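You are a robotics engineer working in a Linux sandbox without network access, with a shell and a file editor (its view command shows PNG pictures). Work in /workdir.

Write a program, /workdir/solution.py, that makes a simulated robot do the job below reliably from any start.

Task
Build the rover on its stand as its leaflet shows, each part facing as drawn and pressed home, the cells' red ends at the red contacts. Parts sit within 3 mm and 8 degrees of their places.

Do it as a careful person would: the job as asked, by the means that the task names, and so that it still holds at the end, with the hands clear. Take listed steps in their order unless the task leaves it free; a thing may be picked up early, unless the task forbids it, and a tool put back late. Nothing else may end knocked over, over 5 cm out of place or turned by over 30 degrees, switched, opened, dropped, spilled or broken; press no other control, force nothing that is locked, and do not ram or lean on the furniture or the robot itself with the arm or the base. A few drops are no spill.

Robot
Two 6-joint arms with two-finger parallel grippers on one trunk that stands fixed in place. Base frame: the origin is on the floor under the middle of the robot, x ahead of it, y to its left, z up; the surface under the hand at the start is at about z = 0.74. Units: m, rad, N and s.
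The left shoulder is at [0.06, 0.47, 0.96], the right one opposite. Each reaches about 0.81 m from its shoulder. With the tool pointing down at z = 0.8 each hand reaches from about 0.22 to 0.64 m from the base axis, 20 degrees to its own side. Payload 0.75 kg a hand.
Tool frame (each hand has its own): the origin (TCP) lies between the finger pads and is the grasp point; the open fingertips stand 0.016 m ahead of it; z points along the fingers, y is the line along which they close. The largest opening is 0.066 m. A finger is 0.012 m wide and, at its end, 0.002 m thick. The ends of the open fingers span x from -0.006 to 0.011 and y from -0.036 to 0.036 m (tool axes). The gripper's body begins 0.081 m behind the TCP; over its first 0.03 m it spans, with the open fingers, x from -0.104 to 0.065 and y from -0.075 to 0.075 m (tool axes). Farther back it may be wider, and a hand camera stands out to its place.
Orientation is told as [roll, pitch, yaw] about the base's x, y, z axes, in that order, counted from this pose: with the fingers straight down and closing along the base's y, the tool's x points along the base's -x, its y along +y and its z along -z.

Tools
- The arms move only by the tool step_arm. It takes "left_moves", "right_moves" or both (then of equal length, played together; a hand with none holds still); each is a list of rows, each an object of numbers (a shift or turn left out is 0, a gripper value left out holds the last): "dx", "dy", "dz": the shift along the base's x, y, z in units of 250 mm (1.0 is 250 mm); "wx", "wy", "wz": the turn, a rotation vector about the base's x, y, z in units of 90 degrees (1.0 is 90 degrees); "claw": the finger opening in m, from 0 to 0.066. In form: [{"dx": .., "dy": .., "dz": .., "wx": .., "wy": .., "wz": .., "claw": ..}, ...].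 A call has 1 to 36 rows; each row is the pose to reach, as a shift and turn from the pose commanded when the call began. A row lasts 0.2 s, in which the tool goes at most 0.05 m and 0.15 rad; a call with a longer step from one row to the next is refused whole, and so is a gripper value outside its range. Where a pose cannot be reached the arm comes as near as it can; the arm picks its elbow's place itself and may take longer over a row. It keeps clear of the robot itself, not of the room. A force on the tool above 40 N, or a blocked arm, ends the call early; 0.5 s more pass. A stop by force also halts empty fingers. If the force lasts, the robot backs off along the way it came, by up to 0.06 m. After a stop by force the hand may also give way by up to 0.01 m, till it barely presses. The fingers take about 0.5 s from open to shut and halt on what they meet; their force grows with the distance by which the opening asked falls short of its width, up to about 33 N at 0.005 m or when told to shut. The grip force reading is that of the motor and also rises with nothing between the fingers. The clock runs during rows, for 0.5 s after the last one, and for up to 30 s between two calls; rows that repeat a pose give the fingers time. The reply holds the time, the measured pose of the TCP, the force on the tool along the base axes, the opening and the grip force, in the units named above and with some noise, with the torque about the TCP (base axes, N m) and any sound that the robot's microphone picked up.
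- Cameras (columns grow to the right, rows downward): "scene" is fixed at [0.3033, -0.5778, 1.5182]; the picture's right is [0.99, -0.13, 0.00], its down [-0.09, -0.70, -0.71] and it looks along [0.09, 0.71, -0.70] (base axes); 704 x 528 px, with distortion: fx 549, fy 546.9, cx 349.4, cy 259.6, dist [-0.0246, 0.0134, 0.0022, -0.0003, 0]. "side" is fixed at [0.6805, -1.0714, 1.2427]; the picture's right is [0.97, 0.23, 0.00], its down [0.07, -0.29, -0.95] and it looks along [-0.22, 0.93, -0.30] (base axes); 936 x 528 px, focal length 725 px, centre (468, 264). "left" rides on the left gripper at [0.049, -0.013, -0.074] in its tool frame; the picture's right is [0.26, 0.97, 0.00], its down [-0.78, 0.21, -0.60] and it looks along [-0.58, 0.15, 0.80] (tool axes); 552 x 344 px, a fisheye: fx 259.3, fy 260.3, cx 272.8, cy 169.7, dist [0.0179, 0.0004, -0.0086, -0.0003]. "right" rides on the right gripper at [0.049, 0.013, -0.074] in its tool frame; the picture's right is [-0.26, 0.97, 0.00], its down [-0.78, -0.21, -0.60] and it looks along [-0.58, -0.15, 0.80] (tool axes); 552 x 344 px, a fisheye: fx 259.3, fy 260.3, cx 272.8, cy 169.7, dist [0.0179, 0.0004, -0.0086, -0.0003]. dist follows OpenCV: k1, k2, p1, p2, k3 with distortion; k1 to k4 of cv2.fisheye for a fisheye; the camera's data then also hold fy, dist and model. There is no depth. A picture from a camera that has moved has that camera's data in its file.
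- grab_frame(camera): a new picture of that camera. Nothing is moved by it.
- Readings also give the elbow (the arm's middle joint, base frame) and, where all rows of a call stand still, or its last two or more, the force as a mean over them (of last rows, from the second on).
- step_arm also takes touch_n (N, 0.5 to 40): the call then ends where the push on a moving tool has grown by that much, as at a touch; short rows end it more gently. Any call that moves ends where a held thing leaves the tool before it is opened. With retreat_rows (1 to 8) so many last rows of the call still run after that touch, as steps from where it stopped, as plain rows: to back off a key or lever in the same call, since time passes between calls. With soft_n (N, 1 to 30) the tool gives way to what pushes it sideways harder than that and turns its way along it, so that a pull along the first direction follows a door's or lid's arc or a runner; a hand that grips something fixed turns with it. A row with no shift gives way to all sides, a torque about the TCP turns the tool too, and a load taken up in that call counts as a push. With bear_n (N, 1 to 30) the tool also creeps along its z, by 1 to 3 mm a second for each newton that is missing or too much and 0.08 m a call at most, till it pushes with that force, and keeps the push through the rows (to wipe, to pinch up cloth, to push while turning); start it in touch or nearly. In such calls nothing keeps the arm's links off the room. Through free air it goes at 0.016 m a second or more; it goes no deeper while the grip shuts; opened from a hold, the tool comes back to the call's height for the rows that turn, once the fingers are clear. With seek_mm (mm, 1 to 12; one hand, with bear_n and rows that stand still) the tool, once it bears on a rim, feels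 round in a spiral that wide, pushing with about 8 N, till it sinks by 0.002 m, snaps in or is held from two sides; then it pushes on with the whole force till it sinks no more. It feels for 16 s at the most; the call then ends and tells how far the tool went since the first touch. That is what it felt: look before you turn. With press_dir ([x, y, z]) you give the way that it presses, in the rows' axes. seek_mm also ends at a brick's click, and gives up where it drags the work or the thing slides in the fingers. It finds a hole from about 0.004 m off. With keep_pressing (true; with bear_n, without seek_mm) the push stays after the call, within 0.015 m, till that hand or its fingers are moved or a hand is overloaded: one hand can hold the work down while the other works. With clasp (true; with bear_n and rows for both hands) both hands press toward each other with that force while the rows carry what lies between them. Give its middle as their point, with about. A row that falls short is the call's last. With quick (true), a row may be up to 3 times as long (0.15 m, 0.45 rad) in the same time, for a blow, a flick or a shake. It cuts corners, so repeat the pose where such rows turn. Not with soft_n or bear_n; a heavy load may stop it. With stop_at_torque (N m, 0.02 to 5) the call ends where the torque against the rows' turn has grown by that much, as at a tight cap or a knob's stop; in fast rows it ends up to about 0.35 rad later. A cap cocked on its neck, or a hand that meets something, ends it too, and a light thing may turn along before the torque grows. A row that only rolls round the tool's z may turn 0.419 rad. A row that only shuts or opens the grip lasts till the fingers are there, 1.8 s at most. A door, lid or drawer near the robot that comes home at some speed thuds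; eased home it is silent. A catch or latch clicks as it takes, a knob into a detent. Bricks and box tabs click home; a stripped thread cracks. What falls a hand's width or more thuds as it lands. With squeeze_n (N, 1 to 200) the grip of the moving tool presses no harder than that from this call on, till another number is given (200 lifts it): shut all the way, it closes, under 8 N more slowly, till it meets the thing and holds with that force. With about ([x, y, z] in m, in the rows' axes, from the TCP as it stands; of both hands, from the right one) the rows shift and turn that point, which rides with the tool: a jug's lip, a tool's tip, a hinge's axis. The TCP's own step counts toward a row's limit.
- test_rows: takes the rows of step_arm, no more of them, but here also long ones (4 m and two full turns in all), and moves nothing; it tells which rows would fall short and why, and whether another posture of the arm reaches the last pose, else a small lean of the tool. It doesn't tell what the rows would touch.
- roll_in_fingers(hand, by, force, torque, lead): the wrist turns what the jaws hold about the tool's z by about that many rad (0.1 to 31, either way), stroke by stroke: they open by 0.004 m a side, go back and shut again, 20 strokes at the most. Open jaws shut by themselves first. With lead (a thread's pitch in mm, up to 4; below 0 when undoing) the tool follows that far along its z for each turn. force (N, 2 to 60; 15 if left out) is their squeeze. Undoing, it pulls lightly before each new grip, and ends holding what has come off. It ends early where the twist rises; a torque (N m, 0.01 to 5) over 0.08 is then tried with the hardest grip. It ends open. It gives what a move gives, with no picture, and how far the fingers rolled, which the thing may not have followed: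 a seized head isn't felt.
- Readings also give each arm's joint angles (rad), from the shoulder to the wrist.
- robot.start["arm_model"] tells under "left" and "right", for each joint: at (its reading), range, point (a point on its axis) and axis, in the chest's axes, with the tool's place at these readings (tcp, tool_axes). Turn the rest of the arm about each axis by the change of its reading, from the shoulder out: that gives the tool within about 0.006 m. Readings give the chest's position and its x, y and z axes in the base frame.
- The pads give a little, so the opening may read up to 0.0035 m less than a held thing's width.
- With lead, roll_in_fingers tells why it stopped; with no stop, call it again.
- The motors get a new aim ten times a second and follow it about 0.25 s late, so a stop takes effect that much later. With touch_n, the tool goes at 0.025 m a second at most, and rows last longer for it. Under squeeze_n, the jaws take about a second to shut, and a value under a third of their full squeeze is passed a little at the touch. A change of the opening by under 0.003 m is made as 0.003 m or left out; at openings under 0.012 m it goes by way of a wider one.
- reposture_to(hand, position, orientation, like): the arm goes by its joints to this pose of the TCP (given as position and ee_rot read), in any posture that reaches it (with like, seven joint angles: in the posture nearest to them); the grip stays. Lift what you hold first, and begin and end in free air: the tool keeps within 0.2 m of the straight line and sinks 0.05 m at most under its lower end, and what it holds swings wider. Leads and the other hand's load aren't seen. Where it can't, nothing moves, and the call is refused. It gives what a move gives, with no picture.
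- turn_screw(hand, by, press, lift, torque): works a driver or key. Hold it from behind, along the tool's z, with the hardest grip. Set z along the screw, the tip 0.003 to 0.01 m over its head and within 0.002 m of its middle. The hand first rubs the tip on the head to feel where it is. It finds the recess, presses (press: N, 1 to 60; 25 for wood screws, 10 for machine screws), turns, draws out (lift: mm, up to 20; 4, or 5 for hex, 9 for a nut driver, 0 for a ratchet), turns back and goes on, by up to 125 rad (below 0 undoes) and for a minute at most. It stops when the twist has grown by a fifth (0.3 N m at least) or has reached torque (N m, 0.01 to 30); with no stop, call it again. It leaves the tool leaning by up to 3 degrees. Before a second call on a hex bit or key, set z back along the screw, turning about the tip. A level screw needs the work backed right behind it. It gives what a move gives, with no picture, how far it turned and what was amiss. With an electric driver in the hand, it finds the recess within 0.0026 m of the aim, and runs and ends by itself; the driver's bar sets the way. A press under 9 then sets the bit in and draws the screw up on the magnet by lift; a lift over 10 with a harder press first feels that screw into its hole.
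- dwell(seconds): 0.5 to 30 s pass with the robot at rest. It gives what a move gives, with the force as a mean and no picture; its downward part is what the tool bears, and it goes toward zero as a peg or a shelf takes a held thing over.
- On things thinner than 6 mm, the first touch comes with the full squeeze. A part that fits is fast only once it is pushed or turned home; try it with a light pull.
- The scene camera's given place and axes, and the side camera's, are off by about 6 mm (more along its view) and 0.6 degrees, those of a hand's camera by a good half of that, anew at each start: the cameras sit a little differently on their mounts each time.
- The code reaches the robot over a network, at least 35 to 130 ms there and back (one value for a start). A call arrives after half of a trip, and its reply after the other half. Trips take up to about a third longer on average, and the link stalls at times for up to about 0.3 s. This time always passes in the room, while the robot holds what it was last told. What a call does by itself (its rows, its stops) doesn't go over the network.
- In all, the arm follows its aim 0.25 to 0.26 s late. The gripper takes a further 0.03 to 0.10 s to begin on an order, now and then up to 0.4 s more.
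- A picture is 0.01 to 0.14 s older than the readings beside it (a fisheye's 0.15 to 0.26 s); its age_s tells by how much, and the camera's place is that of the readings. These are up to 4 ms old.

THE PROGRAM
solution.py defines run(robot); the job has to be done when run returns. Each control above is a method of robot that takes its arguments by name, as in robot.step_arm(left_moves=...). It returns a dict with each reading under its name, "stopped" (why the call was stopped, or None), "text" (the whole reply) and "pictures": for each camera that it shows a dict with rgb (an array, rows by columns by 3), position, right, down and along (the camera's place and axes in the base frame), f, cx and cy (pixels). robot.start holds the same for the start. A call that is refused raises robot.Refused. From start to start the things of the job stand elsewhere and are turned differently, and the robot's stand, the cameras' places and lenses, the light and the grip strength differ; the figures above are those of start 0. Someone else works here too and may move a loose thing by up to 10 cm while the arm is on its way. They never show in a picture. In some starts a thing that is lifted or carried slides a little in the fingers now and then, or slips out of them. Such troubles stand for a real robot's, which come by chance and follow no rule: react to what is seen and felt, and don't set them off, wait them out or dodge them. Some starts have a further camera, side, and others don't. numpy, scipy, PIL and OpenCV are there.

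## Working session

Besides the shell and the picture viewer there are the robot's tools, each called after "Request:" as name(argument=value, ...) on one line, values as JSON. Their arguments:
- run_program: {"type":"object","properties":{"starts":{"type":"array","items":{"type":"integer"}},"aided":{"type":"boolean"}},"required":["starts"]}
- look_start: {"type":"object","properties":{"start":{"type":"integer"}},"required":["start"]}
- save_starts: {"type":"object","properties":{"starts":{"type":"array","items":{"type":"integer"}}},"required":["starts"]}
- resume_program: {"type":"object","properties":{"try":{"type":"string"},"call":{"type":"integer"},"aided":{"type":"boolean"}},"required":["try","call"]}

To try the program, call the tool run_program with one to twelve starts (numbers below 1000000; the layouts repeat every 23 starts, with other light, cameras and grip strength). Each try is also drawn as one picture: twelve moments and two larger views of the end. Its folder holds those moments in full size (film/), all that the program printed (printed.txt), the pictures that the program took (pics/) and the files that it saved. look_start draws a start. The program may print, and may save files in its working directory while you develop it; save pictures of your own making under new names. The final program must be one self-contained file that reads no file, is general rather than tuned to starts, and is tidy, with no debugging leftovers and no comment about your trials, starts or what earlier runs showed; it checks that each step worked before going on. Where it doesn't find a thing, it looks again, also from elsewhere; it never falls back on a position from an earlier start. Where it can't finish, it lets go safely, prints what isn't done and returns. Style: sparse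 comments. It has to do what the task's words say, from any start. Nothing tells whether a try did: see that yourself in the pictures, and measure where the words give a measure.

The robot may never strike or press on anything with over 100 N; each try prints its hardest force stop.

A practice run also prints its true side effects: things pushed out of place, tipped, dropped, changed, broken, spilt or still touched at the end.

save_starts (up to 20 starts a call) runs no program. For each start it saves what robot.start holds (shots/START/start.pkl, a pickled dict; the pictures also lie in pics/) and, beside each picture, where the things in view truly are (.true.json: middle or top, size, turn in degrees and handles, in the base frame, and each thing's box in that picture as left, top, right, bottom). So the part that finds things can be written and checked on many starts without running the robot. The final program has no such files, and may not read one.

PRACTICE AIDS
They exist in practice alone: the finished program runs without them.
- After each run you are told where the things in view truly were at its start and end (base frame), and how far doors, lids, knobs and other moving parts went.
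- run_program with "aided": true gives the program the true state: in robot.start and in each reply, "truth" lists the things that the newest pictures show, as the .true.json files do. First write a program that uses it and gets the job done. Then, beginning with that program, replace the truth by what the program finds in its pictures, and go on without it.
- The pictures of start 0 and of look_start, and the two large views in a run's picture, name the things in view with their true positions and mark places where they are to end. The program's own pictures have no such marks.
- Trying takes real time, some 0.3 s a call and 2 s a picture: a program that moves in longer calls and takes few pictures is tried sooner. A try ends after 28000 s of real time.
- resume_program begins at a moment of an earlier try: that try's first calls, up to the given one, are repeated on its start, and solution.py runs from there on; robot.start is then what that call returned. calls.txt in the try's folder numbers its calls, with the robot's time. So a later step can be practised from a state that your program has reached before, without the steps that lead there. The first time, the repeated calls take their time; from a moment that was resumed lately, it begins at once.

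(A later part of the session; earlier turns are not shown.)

```bash
cd /workdir; cat src/d_vis.py
```

```text
# ---------------------------------------------------------------- pictures

class Picture:
    """A camera picture; T is the camera's pose in whatever frame the caller works in."""

    def __init__(self, data):
        self.rgb = data["rgb"]
        self.focal = np.array([data["f"], data.get("fy", data["f"])])
        self.centre = np.array([data["cx"], data["cy"]])
        self.dist = np.array(data.get("dist", np.zeros(5)), float)
        self.fisheye = data.get("model") == "fisheye"
        u, _, v = np.linalg.svd(np.array([data["right"], data["down"], data["along"]]).T)
        self.T = pose(np.array(data["position"]) * 1000, u @ v)
        self.size = np.array(self.rgb.shape[1::-1])
        self.smooth = cv2.GaussianBlur(self.rgb.astype(np.float32), (0, 0), 0.6)
        self.grey = np.array([125, 120, 125], np.float32)
        self.bodies, self.hands, self.layers, self.sighted = [], [], {}, False

    def posed(self, T, bodies):
        """The same picture with its camera's pose and the bodies known to be in it."""
        other = copy.copy(self)
        for cached in ("backdrop", "clues"):
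            vars(other).pop(cached, None)
        other.T, other.bodies = T, bodies
        if T is not self.T:
            other.layers = {}
            other.balance()
        return other

    def balance(self):
        """Takes the white balance from where the mat should show."""
        points = np.array([(x, y, 0) for x in range(-180, 401, 20) for y in range(-380, 381, 20)], float)
        points = points[self.inside(self.project(points), 10)]
        colour = cast(self.bodies, self.T[:3, 3], unit(points - self.T[:3, 3]))[1]
        points = points[colour == COLOUR_NAMES.index("mat")]
        if len(points) >= 25:
            self.grey = np.median(sample(self.smooth, self.project(points)), 0)

    def backdrop(self):
        """Depth and colour of the known bodies at each pixel."""
        u, v = np.meshgrid(*(np.arange(0.5, n, 2) for n in self.size))
        pixels, rays = np.c_[u.ravel(), v.ravel()], None
        depth, colour = np.where(self.inside(pixels, 1), np.float32(5000), 0), np.full(u.size, -1, np.int8)
        for shape, T in self.bodies:
            if (shape, T.tobytes()) not in self.layers:
                rays = self.rays(pixels) if rays is None else rays
                d, c, _, body = cast([(shape, T)], self.T[:3, 3], rays)
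                self.layers[shape, T.tobytes()] = np.flatnonzero(body == 0), d[body == 0].astype(np.float32), c[body == 0].astype(np.int8)
            index, d, c = self.layers[shape, T.tobytes()]
            nearer = d < depth[index]
            depth[index[nearer]], colour[index[nearer]] = d[nearer], c[nearer]
        return [x.reshape(u.shape).repeat(2, 0).repeat(2, 1)[:self.size[1], :self.size[0]] for x in (depth, colour)]

    def clues(self):
        return Clues(self, self.T[:3, 3] + self.T[:3, 2], 1000)

    def hint(self, colours):
        """Where the picture shows these colours, or without any, edges, that nothing known explains."""
        known = cv2.erode(np.uint8(~np.isin(self.backdrop[1], (-1, COLOUR_NAMES.index("paper")))), np.ones((7, 7))) > 0
        if colours:
            return np.max([self.clues.favour(COLOUR_NAMES.index(c)) for c in colours], 0).clip(0) * known
        edges = np.linalg.norm(cv2.GaussianBlur(self.clues.edges, (0, 0), 1.5), axis=2)
        plain = (self.clues.favour(COLOUR_NAMES.index("grey")) > -0.7) & known
        return cv2.GaussianBlur((edges - 0.15).clip(0) * plain, (0, 0), 3)

    def tones(self, rgb):
        """Brightness and two hue coordinates, measured against the mat; what is overexposed counts as white."""
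        x = rgb / self.grey
        mean = x.mean(-1, keepdims=True)
        light, hue = np.log(mean + 0.12), x @ np.float32([(1, 0.5), (-1, 0.5), (0, -1)]) / (mean + 0.25)
        glare = np.minimum((rgb.mean(-1, keepdims=True) - 205) / 25, (light - 0.2) / 0.1).clip(0, 1)
        glare = glare * np.exp(-(hue * hue).sum(-1, keepdims=True) / 0.02)
        return np.concatenate([light, hue + glare * (np.float32(COLOURS["white"][2:4]) - hue)], -1)

    def project(self, points):
        x, y, z = ((np.atleast_2d(points) - self.T[:3, 3]) @ self.T[:3, :3]).T
        d = self.dist
        if self.fisheye:
            r = np.maximum(np.hypot(x, y), 1e-9)
            a = np.minimum(np.arctan2(r, z), 1.6)
            s = a * (1 + a * a * (d[0] + a * a * (d[1] + a * a * (d[2] + a * a * d[3])))) / r
            s = np.where(a < 1.3, s, 3 / r)
            return np.c_[x * s, y * s] * self.focal + self.centre
        x, y = np.clip(np.array([x, y]) / np.maximum(z, 1e-3), -1.5, 1.5)
        r2 = x * x + y * y
        s = 1 + r2 * (d[0] + r2 * (d[1] + r2 * d[4]))
        return np.c_[x * s + 2 * d[2] * x * y + d[3] * (r2 + 2 * x * x),
                     y * s + 2 * d[3] * x * y + d[2] * (r2 + 2 * y * y)] * self.focal + self.centre

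    def rays(self, pixels):
        x, y = ((np.atleast_2d(pixels) - self.centre) / self.focal).T
        d = self.dist
        if self.fisheye:
            r = np.maximum(np.hypot(x, y), 1e-9)
            a = r
            for _ in range(5):
                a = r / (1 + a * a * (d[0] + a * a * (d[1] + a * a * (d[2] + a * a * d[3]))))
            return np.c_[x * np.sin(a) / r, y * np.sin(a) / r, np.cos(a)] @ self.T[:3, :3].T
        u, v = x, y
        for _ in range(5):
            r2 = u * u + v * v
            s = 1 + r2 * (d[0] + r2 * (d[1] + r2 * d[4]))
            u, v = ((x - 2 * d[2] * u * v - d[3] * (r2 + 2 * u * u)) / s,
                    (y - 2 * d[3] * u * v - d[2] * (r2 + 2 * v * v)) / s)
        return unit(np.c_[u, v, np.ones_like(u)]) @ self.T[:3, :3].T

    def inside(self, pixels, margin=3):
        ok = ((pixels >= margin) & (pixels <= self.size - 1 - margin)).all(-1)
        if self.fisheye:
            ok &= np.linalg.norm(pixels - self.centre, axis=-1) < 0.485 * self.size[0] - margin
        return ok

    def on_plane(self, pixels, z):
        rays = self.rays(pixels)
        return self.T[:3, 3] + rays * ((z - self.T[2, 3]) / np.minimum(rays[:, 2], -1e-3))[:, None]


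def likeness(tones, colours):
    """How well each row of tones suits that row's colour, from 0 to 1."""
    z = (tones - TONE_MEANS[colours][:, None]) @ TONE_SCALES[colours]
    return 1 / (1 + ((z * z) @ (1 / 9, 1 / 14, 1 / 24)) ** 2)


def density(tones, colour):
    z = (tones - TONE_MEANS[colour].astype(np.float32)) @ TONE_SCALES[colour].astype(np.float32)
    x = 1 / (1 + np.einsum("...i,...i->...", z, z) / 5)
    return (x * x) ** 2 * np.float32(np.linalg.det(TONE_SCALES[colour]))


def sample(image, pixels):
    flat = pixels.reshape(-1, 2).astype(np.float32)
    padded = np.resize(flat, (len(flat) // 512 + 1, 512, 2))
    values = cv2.remap(image, padded, None, cv2.INTER_LINEAR, borderMode=cv2.BORDER_REPLICATE)
    return values.reshape(-1, *image.shape[2:])[:len(flat)].reshape(*pixels.shape[:-1], *image.shape[2:])


class Outline:
    """The edge points of a body that a picture should show, with their matches in it."""

    def __init__(self, picture, shape, T, others=(), gap=3.0):
        self.picture = picture
        eye = picture.T[:3, 3]
        local = shape.points - apply(inv(T), eye)
        facing = (shape.normals * local[:, None]).sum(2) < 0
        reach = np.linalg.norm(local, axis=1)
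        index = np.flatnonzero((shape.sharp | (facing[:, 0] != facing[:, 1]))
                               & (shape.lot * gap < shape.spacing * picture.focal[0] / reach))
        X = apply(T, shape.points[index])
        pixels = picture.project(X)
        along = picture.project(X + 0.1 * shape.tangents[index] @ T[:3, :3].T) - pixels
        keep = picture.inside(pixels) & (np.linalg.norm(along, axis=1) * reach[index] > 0.03 * picture.focal[0])
        index, pixels, across = index[keep], pixels[keep], unit(along[keep])[:, ::-1] * (1, -1)
        probes = pixels + np.array([-0.12, 0.12, -1.8, 1.8])[:, None, None] * across
        hits = cast([(shape, T), *others], eye, picture.rays(probes.reshape(-1, 2)))
        depth, colour, normal, body = (h.reshape(4, len(index), *h.shape[1:]) for h in hits)
        depth = np.minimum(depth, 1e5)
        step = np.abs(depth[0] - depth[1]) > 1.5 + reach[index] * 0.005
        keep = ((np.abs(depth[:2].min(0) - reach[index]) < 0.5 + reach[index] * 0.006)
                & ((colour[0] != colour[1]) | step | ((normal[0] * normal[1]).sum(1) < 0.75))
                & ~(colour == COLOUR_NAMES.index("blind")).any(0))
        clean = [(colour[k] == colour[k + 2]) & (((normal[k] * normal[k + 2]).sum(1) > 0.5) | (body[k] < 0)) for k in (0, 1)]
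        self.index, self.pixels, self.across = index[keep], pixels[keep], across[keep]
        self.points = shape.points[self.index]
        self.sides = colour[:2, keep].T
        self.upward = normal[:2, keep, 2].T
        self.clean = (clean[0] & clean[1])[keep]

    def match(self, width):
        """Looks across each edge point for the likeliest colour steps."""
        pace = 0.5 if width <= 4 else 1.0
        offsets = np.arange(-width - 3, width + 3.01, pace)
        grid = self.pixels[:, None] + offsets[None, :, None] * self.across[:, None]
        along = (self.across[:, ::-1] * (1, -1))[:, None]
        profile = sum(sample(self.picture.smooth, grid + k * along) for k in (-1.2, 0, 1.2)) / 3
        k = int(1 / pace)
        slope = np.zeros_like(profile)
        slope[:, k:-k] = profile[:, 2 * k:] - profile[:, :-2 * k]
        size = np.linalg.norm(slope, axis=2)
        before, after = np.roll(size, 1, 1), np.roll(size, -1, 1)
        peak = (size > before) & (size >= after) & (np.abs(offsets) <= width)
        fine = offsets + pace * 0.5 * (before - after) / np.minimum(before + after - 2 * size, -1e-6)
        score = peak * self.plausible(profile, size, 2 * k)
        best = np.argsort(-score, 1)[:, :5]
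        self.offsets, self.scores = np.take_along_axis(fine, best, 1), np.take_along_axis(score, best, 1)
        self.offsets[self.scores <= 0] = 0
        self.scores *= np.where(self.clean, 1, 0.3)[:, None]
        return self

    def plausible(self, profile, size, k):
        tones = self.picture.tones(profile)
        near, far = np.roll(tones, k, 1), np.roll(tones, -k, 1)
        a, b = self.sides.T
        fits = []
        for own, other, here in ((a, b, near), (b, a, far)):
            known = likeness(here, own)
            rival = likeness(here, other)
            fits.append(np.where((own < 0)[:, None], 0.8 - 0.7 * rival, known / np.maximum(known + 0.5 * rival * (own != other)[:, None], 0.7)))
        return fits[0] * fits[1] * np.where(a == b, 0.4, 1.5)[:, None] * size ** 2 / (size ** 2 + 12 ** 2)

    def linear(self, T):
        """Where the points lie across their edges at pose T, and how that changes with a nudge."""
        X = apply(T, self.points)
        pixels = self.picture.project(X)
        gradient = np.stack([((self.picture.project(X + 0.01 * e) - pixels) * self.across).sum(1) * 100
                             for e in (EX, EY, EZ)], 1)
        return ((pixels - self.pixels) * self.across).sum(1), np.c_[gradient, np.cross(X - T[:3, 3], gradient)]

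    def assign(self, now, sigma):
        """Weight and residual of each point, its matches weighed by how near they lie."""
        gaps = self.offsets - now[:, None]
        w = self.scores * np.exp(-0.5 * (gaps / sigma) ** 2)
        total = w.sum(1)
        return total / (total + 0.15), (w * gaps).sum(1) / (total + 1e-9)


def belief(shift, turn, R=np.eye(3)):
    """Information matrix for standard errors in mm and degrees along the axes R."""
    blocks = [R @ np.diag(1 / np.broadcast_to(s, 3) ** 2.0) @ R.T for s in (np.array(shift), np.array(turn) * DEG)]
    return np.block([[blocks[0], np.zeros((3, 3))], [np.zeros((3, 3)), blocks[1]]])


def trust(picture, shape, T, slack):
    """How firmly one picture can fix a body's pose: far less along the line of sight than across it."""
    if not slack:
        return belief(0.02, 0.01)
    sight, M = apply(T, shape.middle) - picture.T[:3, 3], lever(T[:3, :3] @ shape.middle)
    return M.T @ belief((slack, slack, 0.025 * length(sight)), 1, swing(EZ, sight)) @ M


def fit_edges(shape, T, views, prior, widths=(8, 4, 2), anchor=None, gap=3.0, slack=0.0, rim=False):
    """Fits a body's pose to (picture, other bodies) views; gives the pose, its information and the outlines.

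    slack is how many mm each view may be off across its line of sight; with rim only clear silhouette edges count."""
    anchor = T if anchor is None else anchor
    ties = [trust(picture, shape, T, slack) for picture, _ in views]
    own = [T] * len(views)
    for width in widths:
        outlines = [Outline(p, shape, A, others, gap).match(width) for (p, others), A in zip(views, own)]
        for o in outlines if rim else ():
            o.scores *= (o.sides[:, :1] != o.sides[:, 1:]) * (o.scores > 0.3)
        lines = [o.linear(A) for o, A in zip(outlines, own)]
        offsets, steps = [between(T, A) for A in own], [np.zeros(6)] * len(views)
        held = prior @ between(T, anchor)
        for sigma in np.geomspace(width * 0.6, max(width * 0.15, 0.45), 8):
            info, pull, terms = np.zeros((6, 6)), held, []
            for outline, (now, J), offset, step, tie in zip(outlines, lines, offsets, steps, ties):
                w, r = outline.assign(now + J @ step, sigma)
                w = w / (1.0 + sigma ** 2)
                H = (J.T * w) @ J
                b, G = J.T @ (w * r) + H @ step, np.linalg.inv(H + tie)
                info, pull = info + tie @ G @ H, pull + tie @ G @ (b + H @ offset)
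                terms.append((G, b - tie @ offset))
            common = np.linalg.solve(info + prior, pull)
            steps = [G @ (b + tie @ common) for (G, b), tie in zip(terms, ties)]
        T, own = nudged(T, common), [nudged(A, step) for A, step in zip(own, steps)]
        for outline, (now, J), step in zip(outlines, lines, steps):
            outline.weights, outline.residuals = outline.assign(now + J @ step, 0.7)
    return T, (info + info.T) / 2, outlines


# ---------------------------------------------------------------- pose search

def sphere_points(n):
    z, a = 1 - (np.arange(n) + 0.5) * 2 / n, np.arange(n) * 2.399963
    return np.c_[np.sqrt(1 - z * z) * np.cos(a), np.sqrt(1 - z * z) * np.sin(a), z]


class Looks:
    """Samples of a shape's faces and edges as they show from each of many directions."""

    DIRECTIONS, FACES, EDGES = sphere_points(200), 80, 60

    def __init__(self, shape):
        n = len(self.DIRECTIONS)
        self.shape, self.ready = shape, np.zeros(n, bool)
        self.points = np.zeros((n, self.FACES + 2 * self.EDGES, 3), np.float32)
        self.colours, self.area, self.length = np.zeros((n, self.FACES), int), np.zeros(n), np.zeros(n)
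        self.usual_area, self.usual_length = 1.5 * shape.half @ np.roll(shape.half, 1), 5 * shape.half.sum()

    def index(self, directions):
        index = (directions @ self.DIRECTIONS.T).argmax(1)
        for k in np.unique(index[~self.ready[index]]):
            self.draw(k)
        return index

    def draw(self, k):
        shape, R = self.shape, swing(EZ, self.DIRECTIONS[k])
        eye = shape.middle + R[:, 2] * (120 + 3 * shape.radius)
        flat = (shape.vertices - shape.middle) @ R[:, :2]
        low, size = flat.min(0), np.ptp(flat, axis=0)
        lattice = (np.arange(600)[:, None] * (0.754878, 0.569840)) % 1
        rays = unit(shape.middle + (low + lattice * size) @ R[:, :2].T - eye)
        depth, which, _ = shape.cast(eye, rays)
        hit = np.flatnonzero(which >= 0)
        faces = np.resize(hit, self.FACES)
        to = shape.points - eye
        facing = (shape.normals * to[:, None]).sum(2) < 0
        weight = np.where(facing[:, 0] != facing[:, 1], 1, 0.5 * (shape.sharp & facing[:, 0]))
        weight = weight * np.linalg.norm(np.cross(shape.tangents, R[:, 2]), axis=1)
        edges = np.flatnonzero(shape.lot < weight)
        edges = edges[shape.cast(eye, unit(to[edges]))[0] > np.linalg.norm(to[edges], axis=1) - 0.5]
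        self.area[k], self.length[k] = size.prod() * len(hit) / 600, len(edges) * shape.spacing
        edges = edges[np.linspace(0, len(edges) - 1, self.EDGES).astype(int)]
        self.points[k] = np.vstack([eye + rays[faces] * depth[faces, None], shape.points[edges],
                                    shape.points[edges] + 0.5 * shape.tangents[edges]])
        self.colours[k], self.ready[k] = shape.colours[which[faces]], True


class Clues:
    """What speaks for a body near a spot in a picture: colours and edges that the known bodies don't explain."""

    def __init__(self, picture, spot, radius):
        self.picture, self.maps = picture, {}
        self.scale = picture.focal[0] / np.linalg.norm(spot - picture.T[:3, 3])
        centre, half = picture.project(spot)[0], 1.3 * radius * self.scale + 8
        self.low = np.clip(centre - half, 0, picture.size - 8).astype(int)
        self.high = np.clip(centre + half, self.low + 8, picture.size).astype(int)
        window = np.s_[self.low[1]:self.high[1], self.low[0]:self.high[0]]
        self.depth, known = (x[window] for x in picture.backdrop)
        self.rgb = picture.smooth[window]
        self.tones = picture.tones(self.rgb)
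        self.usual = 0.02
        for colour, name in enumerate(COLOUR_NAMES):
            here = cv2.blur((known == colour).astype(np.float32), (5, 5))
            self.usual = self.usual + (np.minimum(2 * here, 1) * 0.6 + (0.1 if name == "mat" else 0.01)) * density(self.tones, colour)
        gx, gy = (cv2.Sobel(self.rgb, -1, *d, scale=1 / 8) for d in ((1, 0), (0, 1)))
        xx, yy, xy = (gx * gx).sum(2), (gy * gy).sum(2), (gx * gy).sum(2)
        floor = 6 + 6 * np.percentile(xx + yy, 35)
        drawn = cv2.morphologyEx(known.astype(np.uint8), cv2.MORPH_GRADIENT, np.ones((5, 5))) > 0
        self.edges = np.stack([yy - xx, -2 * xy], -1) * (np.where(drawn, np.float32(0.3), 1) / (xx + yy + floor))[..., None]

    def favour(self, colour):
        p = density(self.tones, colour)
        return (p - self.usual) / (p + self.usual)

    def blurred(self, colours, blur):
        if (colours, blur) not in self.maps:
            maps = np.dstack([self.favour(c) for c in colours] + [self.edges * np.float32(np.hypot(1, blur / 2))])
            self.maps[colours, blur] = cv2.GaussianBlur(maps, (0, 0), blur)
        return self.maps[colours, blur]

    def scores(self, looks, Ts, spread):
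        """Colour and edge support for each pose, about 1 at best; spread is the poses' error in mm."""
        colours = np.unique(looks.shape.colours)
        maps = self.blurred(tuple(colours), 2.0 ** np.clip(np.round(np.log2(0.5 * spread * self.scale)), -1, 3))
        eye, R, p = self.picture.T[:3, 3], Ts[:, :3, :3], Ts[:, :3, 3]
        index = looks.index(np.einsum("hji,hj->hi", R, eye - p) - looks.shape.middle)
        points = looks.points[index] @ R.transpose(0, 2, 1) + p[:, None]
        pixels = self.picture.project(points.reshape(-1, 3)).reshape(len(Ts), -1, 2) - self.low
        n, m = looks.FACES, looks.FACES + looks.EDGES
        at = np.clip(pixels[:, :m] + 0.5, 0, self.high - self.low - 1)
        u, v = at.astype(int).transpose(2, 0, 1)
        shown = (length(at - pixels[:, :m]) < 2) & (self.depth[v, u] > length(points[:, :m] - eye) - 3 - spread)
        faces = maps[v[:, :n], u[:, :n], np.searchsorted(colours, looks.colours[index])]
        dx, dy = unit(pixels[:, m:] - pixels[:, n:m]).transpose(2, 0, 1)
        edges = maps[v[:, n:], u[:, n:], -2] * (dx * dx - dy * dy) + maps[v[:, n:], u[:, n:], -1] * 2 * dx * dy
        return ((faces * shown[:, :n]).mean(1) * looks.area[index] / looks.usual_area,
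                ((edges - 0.15) * shown[:, n:]).mean(1) * looks.length[index] / looks.usual_length)


def jittered(Ts, centre, shift, turn, copies):
    """Copies of each pose, moved at random about a point of the body; the first copy stays."""
    size = RANDOM.uniform(0.3, 1, (len(Ts), copies, 2, 1)) * (RANDOM.random((len(Ts), copies, 2, 1)) < 0.8)
    size[:, 0] = 0
    steps = RANDOM.normal(size=(len(Ts), copies, 2, 3)) * size
    R = Rotation.from_rotvec((steps[:, :, 1] * turn).reshape(-1, 3)).as_matrix().reshape(len(Ts), copies, 3, 3) @ Ts[:, None, :3, :3]
    return poses((Ts[:, :3, :3] @ centre + Ts[:, :3, 3])[:, None] + steps[:, :, 0] * shift - R @ centre, R)


def anneal(score, Ts, centre, shifts, turns, copies=24):
    """Lets each pose climb score(poses, spread) in ever smaller random steps; the best comes first."""
    for shift, turn in zip(shifts, turns):
        tried = jittered(Ts, centre, shift, turn * DEG, copies)
        scores = score(tried.reshape(-1, 4, 4), np.max(shift)).reshape(len(Ts), copies)
        Ts = tried[np.arange(len(Ts)), scores.argmax(1)]
    order = np.argsort(-scores.max(1))
    return Ts[order], scores.max(1)[order]
```

```bash
cd /workdir; cat src/g_parts.py src/h_search.py
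```

```text
# ---------------------------------------------------------------- parts

class Kind:
    """A kind of part: its shape, telling colours, the side it lies safely on, where to pinch it and its symmetry."""

    def __init__(self, solids, keys, underside, pinches, turns=1, axis=EZ, flips=False, edge=(0, 0, 0)):
        self.shape, self.keys, self.axis, self.round = Shape(solids, 0.7), keys, axis, turns > 4
        self.pinches, self.edge = pinches, edge
        shape = self.shape
        self.symmetries = np.array([pose(shape.middle, rot(axis * 2 * np.pi * k / turns) @ flip) @ pose(-shape.middle)
                                    for flip in [np.eye(3), rot(EZ * np.pi)][:1 + flips] for k in range(turns)])
        self.tip = self.symmetries[:, :3, 3].mean(0)
        self.skin = shape.points[np.argsort(shape.lot)[:70]]
        self.corners = shape.vertices[ConvexHull(shape.vertices).vertices]
        mass = shape.halves.prod(1)
        self.centre = mass @ shape.centres / mass.sum()
        planes = hull(self.corners)[0]
        heights = -(planes[:, :3] @ self.centre + planes[:, 3])
        self.downs = np.array([n for n, h in zip(planes[:, :3], heights) if (planes[:, :3] @ n * h - heights).max() < 1e-3])
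        self.rests = []
        for down in self.downs:
            if all((self.symmetries[:, :3, :3] @ down @ R[2]).min() > -0.98 for R in self.rests):
                self.rests.append(swing(down, -EZ))
        self.lying = self.laid(swing(self.downs[np.argmax(self.downs @ underside)], -EZ), np.zeros(3))

    def grasps(self):
        return Grasps(self)

    def edgewise(self, Gs):
        """Whether grasps hold the part by a thin edge, which a hard squeeze could shoot out of the fingers."""
        return np.abs(Gs[..., :3, 1] @ self.edge) > 0.9

    def lowest(self, Ts):
        return (Ts[..., 2, :3] @ self.corners.T).min(-1) + Ts[..., 2, 3]

    def laid(self, R, spot, floor=0.0):
        """Poses with the given rotations, their middle over a spot and their lowest point on a floor."""
        Ts = poses(spot - R @ self.shape.middle, R)
        Ts[..., 2, 3] += floor - self.lowest(Ts)
        return Ts

    def unrest(self, Ts):
        """How far poses are from lying flat on the mat, from 0 to 1."""
        tilt = np.arccos(np.clip((-Ts[:, 2, :3] @ self.downs.T).max(1), -1, 1))
        return 1 - np.exp(-(tilt / (10 * DEG)) ** 2 - (self.lowest(Ts) / 5) ** 2)

    def gap(self, A, B):
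        """Shift of the middle and turn from pose A to pose B, symmetry aside."""
        traces = np.einsum("ij,kij->k", A[:3, :3].T @ B[:3, :3], self.symmetries[:, :3, :3])
        turn = np.arccos(np.clip((traces.max() - 1) / 2, -1, 1))
        if self.round:
            cosine = (A[:3, :3] @ self.axis) @ (B[:3, :3] @ self.axis)
            turn = np.arccos(min(1, abs(cosine) if len(self.symmetries) > 24 else max(cosine, -1)))
        return np.linalg.norm(apply(A, self.shape.middle) - apply(B, self.shape.middle)), turn

    def distinct(self, Ts, count, shift, turn):
        kept = []
        for T in Ts:
            if len(kept) < count and all((np.array(self.gap(K, T)) > (shift, turn * DEG)).any() for K in kept):
                kept.append(T)
        return np.array(kept)

    def scorer(self, pictures, spot, reach):
        clues = [Clues(picture, spot, self.shape.radius + reach) for picture in pictures]
        support = supporter(self.shape, clues, 1.0 if self.keys else 2.0)
        return lambda Ts, spread: (support(Ts, spread) - 0.12 * self.unrest(Ts)
                                   - 0.05 * np.maximum(-self.lowest(Ts) - 2 - spread / 2, 0))

    def guesses(self, score, spot, doubt, known=()):
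        """Likely poses of a loose part whose middle is about doubt mm from a spot; the best comes first."""
        R = (about(2, np.arange(36) * 10 * DEG)[:, None] @ np.array(self.rests)).reshape(-1, 3, 3)
        R = np.concatenate([np.resize(R, (1300, 3, 3)), Rotation.random(900, random_state=RANDOM).as_matrix()])
        Ts = self.laid(R, spot + RANDOM.normal(size=(len(R), 3)) * doubt * 0.6)
        lift = np.maximum(spot[2] - Ts[:, 2, :3] @ self.shape.middle - Ts[:, 2, 3], 0)
        Ts[:, 2, 3] += lift * (RANDOM.random(len(Ts)) < 0.4)
        size = max(2.5, self.shape.radius / 6)
        Ts = self.distinct(Ts[np.argsort(-score(Ts, max(size, doubt / 2)))[:200]], 14, 2.5 * size, 28)
        Ts = np.concatenate([Ts, np.reshape(known, (-1, 4, 4))])
        turn = min(14, 400 / self.shape.radius)
        Ts = anneal(score, Ts, self.shape.middle, size * np.array([1, 0.8, 0.6, 0.5]), turn * np.array([1, 0.8, 0.6, 0.5]))[0]
        R = Ts[0, :3, :3] @ np.concatenate([about(axis, np.arange(1, 18) * 20 * DEG) for axis in range(3)])
        turned = self.laid(R, apply(Ts[0], self.shape.middle), max(self.lowest(Ts[0]), 0))
        Ts = np.concatenate([self.distinct(Ts, 5, size, 15), self.distinct(turned[np.argsort(-score(turned, size))], 4, size, 15)])
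        scale = np.array([0.5, 0.4, 0.3, 0.2, 0.15])
        return anneal(score, Ts, self.shape.middle, size * scale, turn * scale, 36)


class Grasps:
    """Tool poses in a part's frame that pinch it, with their widths and costs."""

    def __init__(self, kind):
        Ts, widths, costs, family = map(np.concatenate, zip(*itertools.starmap(self.pinching, kind.pinches)))
        centres, radii = hand_at(Ts, widths + 6)
        free = clearance([(kind.shape, pose())], centres, radii, 3) > 0
        self.Ts, self.widths, self.costs = Ts[free], widths[free], costs[free]
        self.family = np.unique(family[free], axis=0, return_inverse=True)[1].ravel()
        self.laying = lying_cost(kind, self.Ts, self.widths)

    @staticmethod
    def pinching(axis, centre, half, cost):
        """Grasps across a block: from all round, at several spots and depths."""
        closing, half = np.eye(3)["xyz".index(axis)], np.array(half, float)
        u, v = np.eye(3)[closing == 0]
        spots = [np.linspace(-1, 1, n) * (h - 3) if n > 1 else [0] for h in (half @ u, half @ v) for n in [min(int(h / 5.5) * 2 + 1, 5)]]
        angle, flip, a, b, back = np.array(list(itertools.product(range(0, 360, 15), (-1, 1), *spots, (0, 1.2, 2.4, 3.6)))).T
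        y, z = np.outer(flip, closing), np.outer(np.cos(angle * DEG), u) + np.outer(np.sin(angle * DEG), v)
        R = np.stack([np.cross(y, z), y, z], -1)
        pads = np.outer(a, u) + np.outer(b, v) - back[:, None] * z
        patch = np.array([(i, 0, k) for i in range(-4, 5, 2) for k in range(-4, 5, 2)]) @ R.transpose(0, 2, 1) + pads[:, None]
        overlap = np.clip((half - np.abs(patch)) / 2 + 0.5, 0, 1)[..., closing == 0].prod(2).mean(1)
        overlap /= overlap.max()
        family = np.c_[angle // 30, flip, (pads + centre + back[:, None] * z) // 14, np.abs(y)]
        found = poses(pads + centre - R @ PAD, R), np.full(len(R), 2 * half @ closing), cost + 0.12 * back + 1.5 * (1 - overlap), family
        return [x[overlap > 0.4] for x in found]

    def best(self, costs, count):
        """Indices of the cheapest grasps that differ from each other."""
        order = np.argsort(costs)[:np.isfinite(costs).sum()]
        return order[np.sort(np.unique(self.family[order], return_index=True)[1])][:count]


def tightness(room):
    return np.where(room > 0.2, 1.5 * np.exp(-np.abs(room)), np.inf)


def lying_cost(kind, Ts, widths):
    """What it costs to set a part down on the mat, or take it from there, with each grasp."""
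    centres, radii = hand_at(Ts, widths + 6)
    up = (kind.lying @ kind.symmetries)[:, 2]
    up = np.unique(up.round(3), axis=0)
    return np.min([tightness((centres @ row[:3] + row[3] - radii).min(1)) + 2 * (1 + Ts[:, :3, 2] @ row[:3]) for row in up], 0)


# A pinch is a closing axis, the middle and half sizes of the block between the fingers, and a cost.
KINDS = {
    "cell": Kind(cell(), ("lime",), -EZ, [("x", (0, 0, 9), (9, 11, 4), 0)], 24, EY),
    "wheel": Kind(wheel(), ("yellow",), EY, [("x", (0, 0, 0), (27.7, 8, 4), 0), ("y", (0, 0, 21), (5.4, 10, 5), 0.5)], 24, EY, True),
    "computer": Kind(computer(), ("green",), -EZ, [
        ("y", (35.5, 0, 9.1), (8.4, 15.2, 7.5), 0.3), ("x", (35.5, 0, 9.1), (8.4, 10, 7.5), 0.6),
        ("y", (-27, 0, 5.6), (4.6, 14.7, 4), 0.5), ("x", (-27, 0, 5.6), (4.6, 10, 4), 0.5),
        ("y", (6, 0, 3.9), (5, 12.2, 2.3), 1), ("x", (6, 0, 3.9), (12.2, 5, 2.3), 1),
        ("z", (0, 22, 0.8), (25, 5, 0.8), 2.5), ("z", (0, -22, 0.8), (25, 5, 0.8), 2.5)]),
    "bumper": Kind(bumper(), ("red",), EX, [("x", (0, 0, 14), (6, 40, 6), 0), ("z", (0, 33, 14), (6, 13, 6), 0.3),
                                            ("z", (0, -33, 14), (6, 13, 6), 0.3)], 2),
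    "motor board": Kind(motor_board(), ("red", "blue"), -EX, [
        ("y", (0, 0, 8.3), (12, 20, 0.8), 0.5), ("y", (-7, 0, 13.5), (4.3, 19.3, 5.2), 0.3),
        ("x", (-7, 0, 14), (4.3, 5, 4.7), 0.5), ("x", (0, 0, 8.3), (12, 14, 0.8), 0.7),
        ("z", (7, 0, 8.5), (4, 5, 1.0), 2), ("y", (0, 0, 3.7), (2.2, 12.5, 3.7), 0.7)]),
    "range sensor": Kind(range_sensor(), ("teal",), -EX, [
        ("y", (0, 0, 21.5), (1.2, 22.5, 10.5), 0), ("x", (-6.2, 13, 21.8), (7.4, 5.4, 5.4), 0.3),
        ("x", (-6.2, -13, 21.8), (7.4, 5.4, 5.4), 0.3), ("y", (0, 0, 5.4), (1.2, 5, 5.4), 1)]),
    "fuse": Kind(fuse(), ("pink",), EX, [("y", (0, 0, 15), (2.5, 9.5, 5), 0), ("y", (0, 0, 10), (2.5, 9.5, 3), 0.3),
                                         ("x", (0, 0, 13.5), (2.5, 5, 6.5), 0.8), ("z", (0, 0, 10), (2.5, 5, 10), 1.5)], 2, edge=EZ),
    "heat sink": Kind(heat_sink(), ("copper",), -EZ, [("y", (0, 0, 8), (10, 10, 8), 0), ("z", (0, 0, 8), (10, 10, 8), 1)], 4),
    "lamp": Kind(lamp(), ("orange",), -EZ, [("y", (0, 0, 14), (4, 7, 6), 0), ("y", (0, 0, 4), (3, 3.5, 4), 1.5)], 24),
    "scanner": Kind(scanner(), ("white",), -EZ, [("y", (0, 0, 23), (4, 21, 11), 0), ("y", (0, 0, 6), (4, 6, 5.4), 1.5)], 24),
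    "mast": Kind(mast(), (), -EX, [("y", (0, 0, 43), (5.4, 7, 28), 0), ("x", (0, 0, 43), (8, 5.4, 28), 0),
                                   ("y", (0, 0, 88), (9, 17, 13), 0.1), ("x", (0, 0, 98), (9, 13, 4), 0.8)]),
}


class Part:
    """T is where it lies, None while that isn't known; grip is its pose in its holder's tool frame."""

    def __init__(self, name):
        self.name, self.kind = name, KINDS[name]
        self.shape, self.skin = self.kind.shape, self.kind.skin
        self.T = self.holder = self.grip = self.width = self.pinched = self.seat = None
        self.dismissed, self.likeness, self.facing, self.pressed = [], 0.0, 0.0, 0

    def taken(self, arm, grip, width, likeness):
        arm.load, self.holder, self.grip, self.width, self.likeness = self, arm, grip, width, likeness
        self.pinched = apply(inv(grip), PAD)

    @property
    def middle(self):
        return apply(self.T, self.shape.middle)


# A push beyond the end of the stand tips the chassis, unless a fingertip holds it down on one of the rests.
STAND_END, RESTS = -65.7, np.array([(74, 0), (42.6, 7), (42.6, -7)])


class Seat:
    """A part's place on the chassis: how high above it the part meets the rim and is surely in, and where to press it."""

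    def __init__(self, name, at, depth, inside, tops, push=-EZ):
        self.name, self.T, self.depth, self.inside, self.tops, self.push = name, pose(at), depth, inside, tops, push
        self.overhangs = at[0] < STAND_END


SEATS = [Seat("cell", (x, 0, 56.5), 16, 10, [(0, 0, 18)]) for x in (24.0, -9.8)]
SEATS += [Seat("fuse", (63.8, -28.8, 56.2), 7, 4.2, [(0, 0, 20)])]
SEATS += [Seat("lamp", (-58.55, y, 55.4), 8, 4.8, [(0, 0, 24)]) for y in (-30.75, 30.75)]
SEATS += [Seat("computer", (7.1, 0, 81.5), 6, 2.8, [(6, 0, 2.4), (-12, 0, 1.6)]),
          Seat("heat sink", (13.1, 0, 83.9), 4, 1.8, [(0, 0, 16)]),
          Seat("motor board", (-19.9, 0, 83.6), 7.5, 4.3, [(1, 0, 9.1), (-4.5, 5, 18.7), (-4.5, -5, 18.7)]),
          Seat("scanner", (86.6, 0, 65.5), 12, 8, [(-2, 0, 36)]),
          Seat("bumper", (-104.25, 0, 55.05), 8, 4.8, [(0, 0, 20)]),
          Seat("range sensor", (-81.4, 0, 58.4), 11, 7, [(0, 0, 32)]),
          Seat("mast", (-55.55, 0, 56.45), 12, 8, [(0, 0, 102)])]
SEATS += [Seat("wheel", (x, side * 56.7, 40.7), 12, 7, [(0, side * 9, 7)], -side * EY) for side in (-1, 1) for x in (59.0, -44.5)]
RACKED = {"cell": [pose((x, 159.8, 4)) for x in (-75.7, -115.7)], "wheel": [pose((92.2, 171 + 46 * k, 31.7)) for k in range(4)]}


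# ---------------------------------------------------------------- finding parts

LOOKOUTS = [(-90, 110), (-90, 300), (150, 320), (170, 120), (-90, -130), (-70, -340), (190, -340), (190, -130)]
FAINTEST = 0.25
ABOUT_FACE = pose(R=rot(np.pi * EZ))


class Missing(Trouble):
    """A part isn't where it was thought to be."""

    def __init__(self, part, why):
        super().__init__(f"the {part.name} {why}")
        self.part = part


def next_door(points):
    return points[..., 1] < MAT[0, 1] - 10


def visibility(picture, points):
    pixels = picture.project(points)
    return np.mean(picture.inside(pixels) & (sample(picture.backdrop[0], pixels) > np.linalg.norm(points - picture.T[:3, 3], axis=1) - 12))


def facing(part, T, pictures):
    """How much pictures speak for the mast's lens being where pose T has it rather than on the head's other side."""
    total = 0.0
    for picture in pictures if part.name == "mast" else ():
        eye, spots = picture.T[:3, 3], apply(T, RANDOM.uniform((-18, -14, 77), (18, 14, 99), (600, 3)))
        light, shown = picture.tones(sample(picture.smooth, picture.project(spots)))[:, 0], picture.inside(picture.project(spots))
        hits = [cast([(part.shape, A)] + picture.bodies, eye, unit(spots - eye)) for A in (T, T @ ABOUT_FACE)]
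        colours = [np.where(shown & (colour >= 0), np.take(COLOUR_NAMES, colour), "") for _, colour, _, _ in hits]
        head = light[(colours[0] == "grey") & (colours[1] == "grey")]
        for k, sign in enumerate((1, -1)):
            lens = light[(colours[k] == "black") & (hits[k][3] == 0) & np.isin(colours[1 - k], ("grey", "mat"))]
            if len(lens) > 5 and len(head) > 30 and np.median(head) > -0.8:
                total += sign * min(len(lens) / 30, 1) * np.clip((np.median(head) - np.median(lens)) / 0.35 - 1, -1, 1)
    return total


class Chart:
    """Gathers the hints of several pictures on a grid between two corners of the bench."""

    def __init__(self, pictures, easel, corners):
        z, x, y = np.meshgrid((5, 15, 30, 66, 92), *(np.arange(low, high, 4.0) for low, high in zip(*corners)), indexing="ij")
        self.pictures, self.points, self.size, self.rays = pictures, np.c_[x.ravel(), y.ravel(), z.ravel()], z.shape, []
        index = np.flatnonzero((np.abs(self.points[:, :2]) < (125, 60)).all(1) | (self.points[:, 2] < 50))
        index = index[clearance(easel, self.points[index, None] * (1, 1, 0), np.zeros(1), 5) > 4]
        self.weight = np.full(len(self.points), 0.4)
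        for picture in pictures:
            pixels, reach = picture.project(self.points[index]), np.linalg.norm(self.points[index] - picture.T[:3, 3], axis=1)
            shown = picture.inside(pixels) & (sample(picture.backdrop[0], pixels) > reach - 15) & (picture.focal[0] / reach > 0.45)
            self.rays.append((index[shown], pixels[shown], np.minimum(picture.focal[0] / reach[shown], 1)))
            self.weight[index[shown]] += self.rays[-1][2]

    def spots(self, kind, taken):
        """Places where the pictures agree on a kind's colours, or on unexplained edges; best first."""
        value, points = np.zeros(len(self.points)), self.points
        for picture, (index, pixels, weight) in zip(self.pictures, self.rays):
            hint = picture.hint(kind.keys)
            for shape, T in taken:
                corners = picture.project(apply(T, shape.vertices))
                if picture.inside(corners).any() and np.ptp(corners, axis=0).max() < 400:
                    outline = cv2.convexHull(corners.round().astype(np.int32))
                    cv2.polylines(cv2.fillConvexPoly(hint, outline, 0), [outline], True, 0, 7)
            value[index] += weight * np.sqrt(sample(hint, pixels))
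        value = (value / self.weight) ** 2 * (1 - points[:, 2] / 400)
        value = np.ravel([cv2.GaussianBlur(layer, (0, 0), kind.shape.radius / 16 + 0.3) for layer in value.reshape(self.size)])
        value[(np.abs(points[:, 1]) > 398) | (points[:, 0] < -192)] *= 0.35
        if not kind.keys:
            # Without a colour to go by, a part can't be told from the things of the next station.
            value[next_door(points)] = 0
        found, top = [], value.max()
        while len(found) < (6 if kind.keys else 10) and value.max() > max(0.15 * top, 0.003):
            found.append(points[value.argmax()])
            value[np.linalg.norm(points[:, :2] - found[-1][:2], axis=1) < min(kind.shape.radius + 8, 38)] = 0
        return found


class Finder(Bench):
    """Finds the parts and keeps track of them."""

    def refreshed(self, picture, *but):
        return picture.posed(picture.T, self.bodies(*but) + picture.hands)

    def witnesses(self, pictures, spot, part):
        """The pictures that show a spot best, with all else that is known drawn in."""
        points = spot + sphere_points(30) * (1, 1, 0.2) * part.shape.radius
        worth = [visibility(p, points) ** 2 * p.focal[0] / np.linalg.norm(spot - p.T[:3, 3]) for p in pictures]
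        return [self.refreshed(pictures[k], part) for k in np.argsort(worth)[:-5:-1] if worth[k] > 0.25 * max(worth)]

    def identify(self, part, chart):
        """Searches a chart's pictures for a part; gives the support for the place found."""
        kind, pictures, best = part.kind, chart.pictures, 0.12
        taken = [(other.shape, other.T) for other in self.parts if other.T is not None and not other.holder] + part.dismissed
        for T in RACKED.get(part.name, ()):
            spot = apply(T, part.shape.middle)
            views = self.witnesses(pictures, spot, part)
            if views and all(apart(T, other)[0] > 15 for _, other in taken) and kind.scorer(views, spot, 10)(T[None], 3)[0] > FAINTEST:
                part.T = T
                return 1.0
        for spot in chart.spots(kind, taken):
            views = self.witnesses(pictures, spot, part)
            if views:
                Ts, scores = kind.guesses(kind.scorer(views, spot, 35), spot, 4 + part.shape.radius / 4)
                scores *= (1 if len(views) > 1 else 0.8) * (0.5 if next_door(spot) else 1)
                if scores[0] > best:
                    part.T, best = Ts[0], scores[0]
                dbg("identify", part.name, spot, scores[:2], len(views))
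            if best > 1.1:
                break
        return best

    def confirm(self, part, chart, support):
        """Takes a close look where a part was seen only faintly, and at the next likeliest places if it isn't there."""
        for _ in range(3):
            if part.T is None or support > 0.55:
                return
            try:
                return self.examine(part)
            except Missing:
                part.T = None
                support = self.identify(part, chart)
        part.T = part.T if support > 0.55 else None

    def lost(self):
        return sorted((part for part in self.parts if part.T is None and not part.holder), key=lambda part: list(KINDS).index(part.name))

    def observer(self, spot, distance, **wishes):
        """Brings the hand that has the better view of a spot there."""
        costs = [self.viewpoints(arm, spot, distance, **wishes)[1][0] + 1.5 * self.parked(arm) + 100 * bool(arm.load) for arm in self.arms]
        arm = self.arms[np.argmin(costs)]
        self.park(self.other(arm))
        self.go_to_view(arm, spot, distance, **wishes)
        return arm

    def survey(self, near=None, pictures=()):
        """Looks for the parts whose place isn't known: round a spot first, then all over the bench."""
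        rounds = [(LOOKOUTS, 75, MAT), (np.array(LOOKOUTS[::-1]) * 1.1 + (15, 0), 55, TABLE)]
        if near is not None:
            near = np.clip(near[:2], *MAT)
            rounds.insert(0, (near + np.outer((-1, 1), (0, 40)), 65, np.clip(near + np.outer((-1, 1), (180, 180)), *TABLE)))
        margin, self.margin = self.margin, 45
        for spots, elevation, corners in rounds:
            pictures = list(pictures)
            for spot in spots:
                try:
                    arm = self.observer(np.r_[spot, 10], 290, elevation=elevation, unlike=[p.T[:3, 3] for p in pictures[-1:]])
                    pictures.append(self.look(arm))
                except Trouble:
                    continue
            for arm in self.arms:
                self.park(arm)
            chart = Chart(pictures + [self.overview()], self.easel, corners)
            for part, support in [(part, self.identify(part, chart)) for part in self.lost()]:
                self.confirm(part, chart, support)
            if not self.lost():
                break
        self.margin = margin

    def search(self, parts):
        """Looks everywhere for one of these parts, also where they were ruled out."""
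        for part in parts:
            part.dismissed = []
        self.survey()
        if all(part.T is None for part in parts):
            raise Trouble(f"no {parts[0].name} is in sight")

    def examine(self, part):
        """Looks at a loose part from close by and fixes its pose."""
        spot, views, scores = part.middle, [], [0]
        for elevation in (70, 45, 50):
            try:
                arm = self.observer(spot, 120 + part.shape.radius, elevation=elevation, unlike=[p.T[:3, 3] for p in views], but=[part])
            except Trouble:
                continue
            views.append(self.look(arm, part))
            if elevation < 70:
                Ts, scores = part.kind.guesses(part.kind.scorer(views, spot, 20), spot, 6, [part.T])
                rival = [s for T, s in zip(Ts, scores) if part.kind.gap(Ts[0], T)[1] > 25 * DEG]
                dbg("examine", part.name, scores[:3], rival[:1], part.kind.gap(part.T, Ts[0]))
                if scores[0] > 0.5 and max(rival, default=0) < 0.9 * scores[0]:
                    break
        if scores[0] < (0.85 if next_door(spot) else 0.4 if part.kind.keys else 0.28):
            part.dismissed = part.dismissed[-2:] + [(part.shape, part.T)]
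            raise Missing(part, "isn't where it was seen")
        part.T = fit_edges(part.shape, Ts[0], [(p, p.bodies) for p in views], belief(4, 6), (6, 4, 2), gap=2, slack=0.8)[0]
        part.facing = facing(part, part.T, views)
        dbg("facing %.1f" % part.facing) if part.name == "mast" else 0
        if part.facing < -0.5:
            part.facing = 0.0
            part.T = self.match(part, part.T @ ABOUT_FACE, views, 3, 4)[0]
        self.walls[0] = NEXT_STATION, pose(min(part.middle[1] + 450, 0) * EY)

    def sunk(self, part):
        """How far a part seems to lie below or above what it stands on, where that is an error of sight."""
        feet = apply(part.T, part.kind.corners)
        feet = feet[feet[:, 2] < feet[:, 2].min() + 1]
        gaps = np.array([cast(self.bodies(part), foot + 4.5 * EZ, -EZ[None])[0][0] - 4.5 for foot in feet])
        gaps = gaps[gaps < 2.5]
        return np.median(gaps) if len(gaps) else min(feet[0, 2], 0)

    @staticmethod
    def match(part, T, pictures, shift, turn, R=np.eye(3)):
        """A part's pose in some pictures, near T by these errors along the axes R, and the support for it."""
        shape, middle = part.shape, apply(T, part.shape.middle)
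        prior, M = belief(shift, turn, R), lever(middle - T[:3, 3])
        clues = [Clues(picture, middle, shape.radius + 3 * np.max(shift)) for picture in pictures]
        support = supporter(shape, clues, 1.0 if part.kind.keys else 2.0)

        def score(Ts, spread):
            steps = np.c_[Ts[:, :3, :3] @ shape.middle + Ts[:, :3, 3] - middle, Rotation.from_matrix(Ts[:, :3, :3] @ T[:3, :3].T).as_rotvec()]
            return support(Ts, spread) - 0.01 * ((steps @ prior) * steps).sum(1)

        scale = np.array([1, 0.7, 0.5, 0.3, 0.2])
        Ts, scores = anneal(score, np.array([T] * 3), shape.middle, scale * np.max(shift), scale * np.max(turn), 50)
        found, _, outlines = fit_edges(shape, Ts[0], [(p, p.bodies) for p in pictures], M.T @ prior @ M, (5, 3, 2), T, 2, 0.3)
        if scores[0] > FAINTEST:
            part.facing += facing(part, found, pictures)
        dbg_match(part, T, found, pictures, outlines, scores[0])
        return found, scores[0]
```

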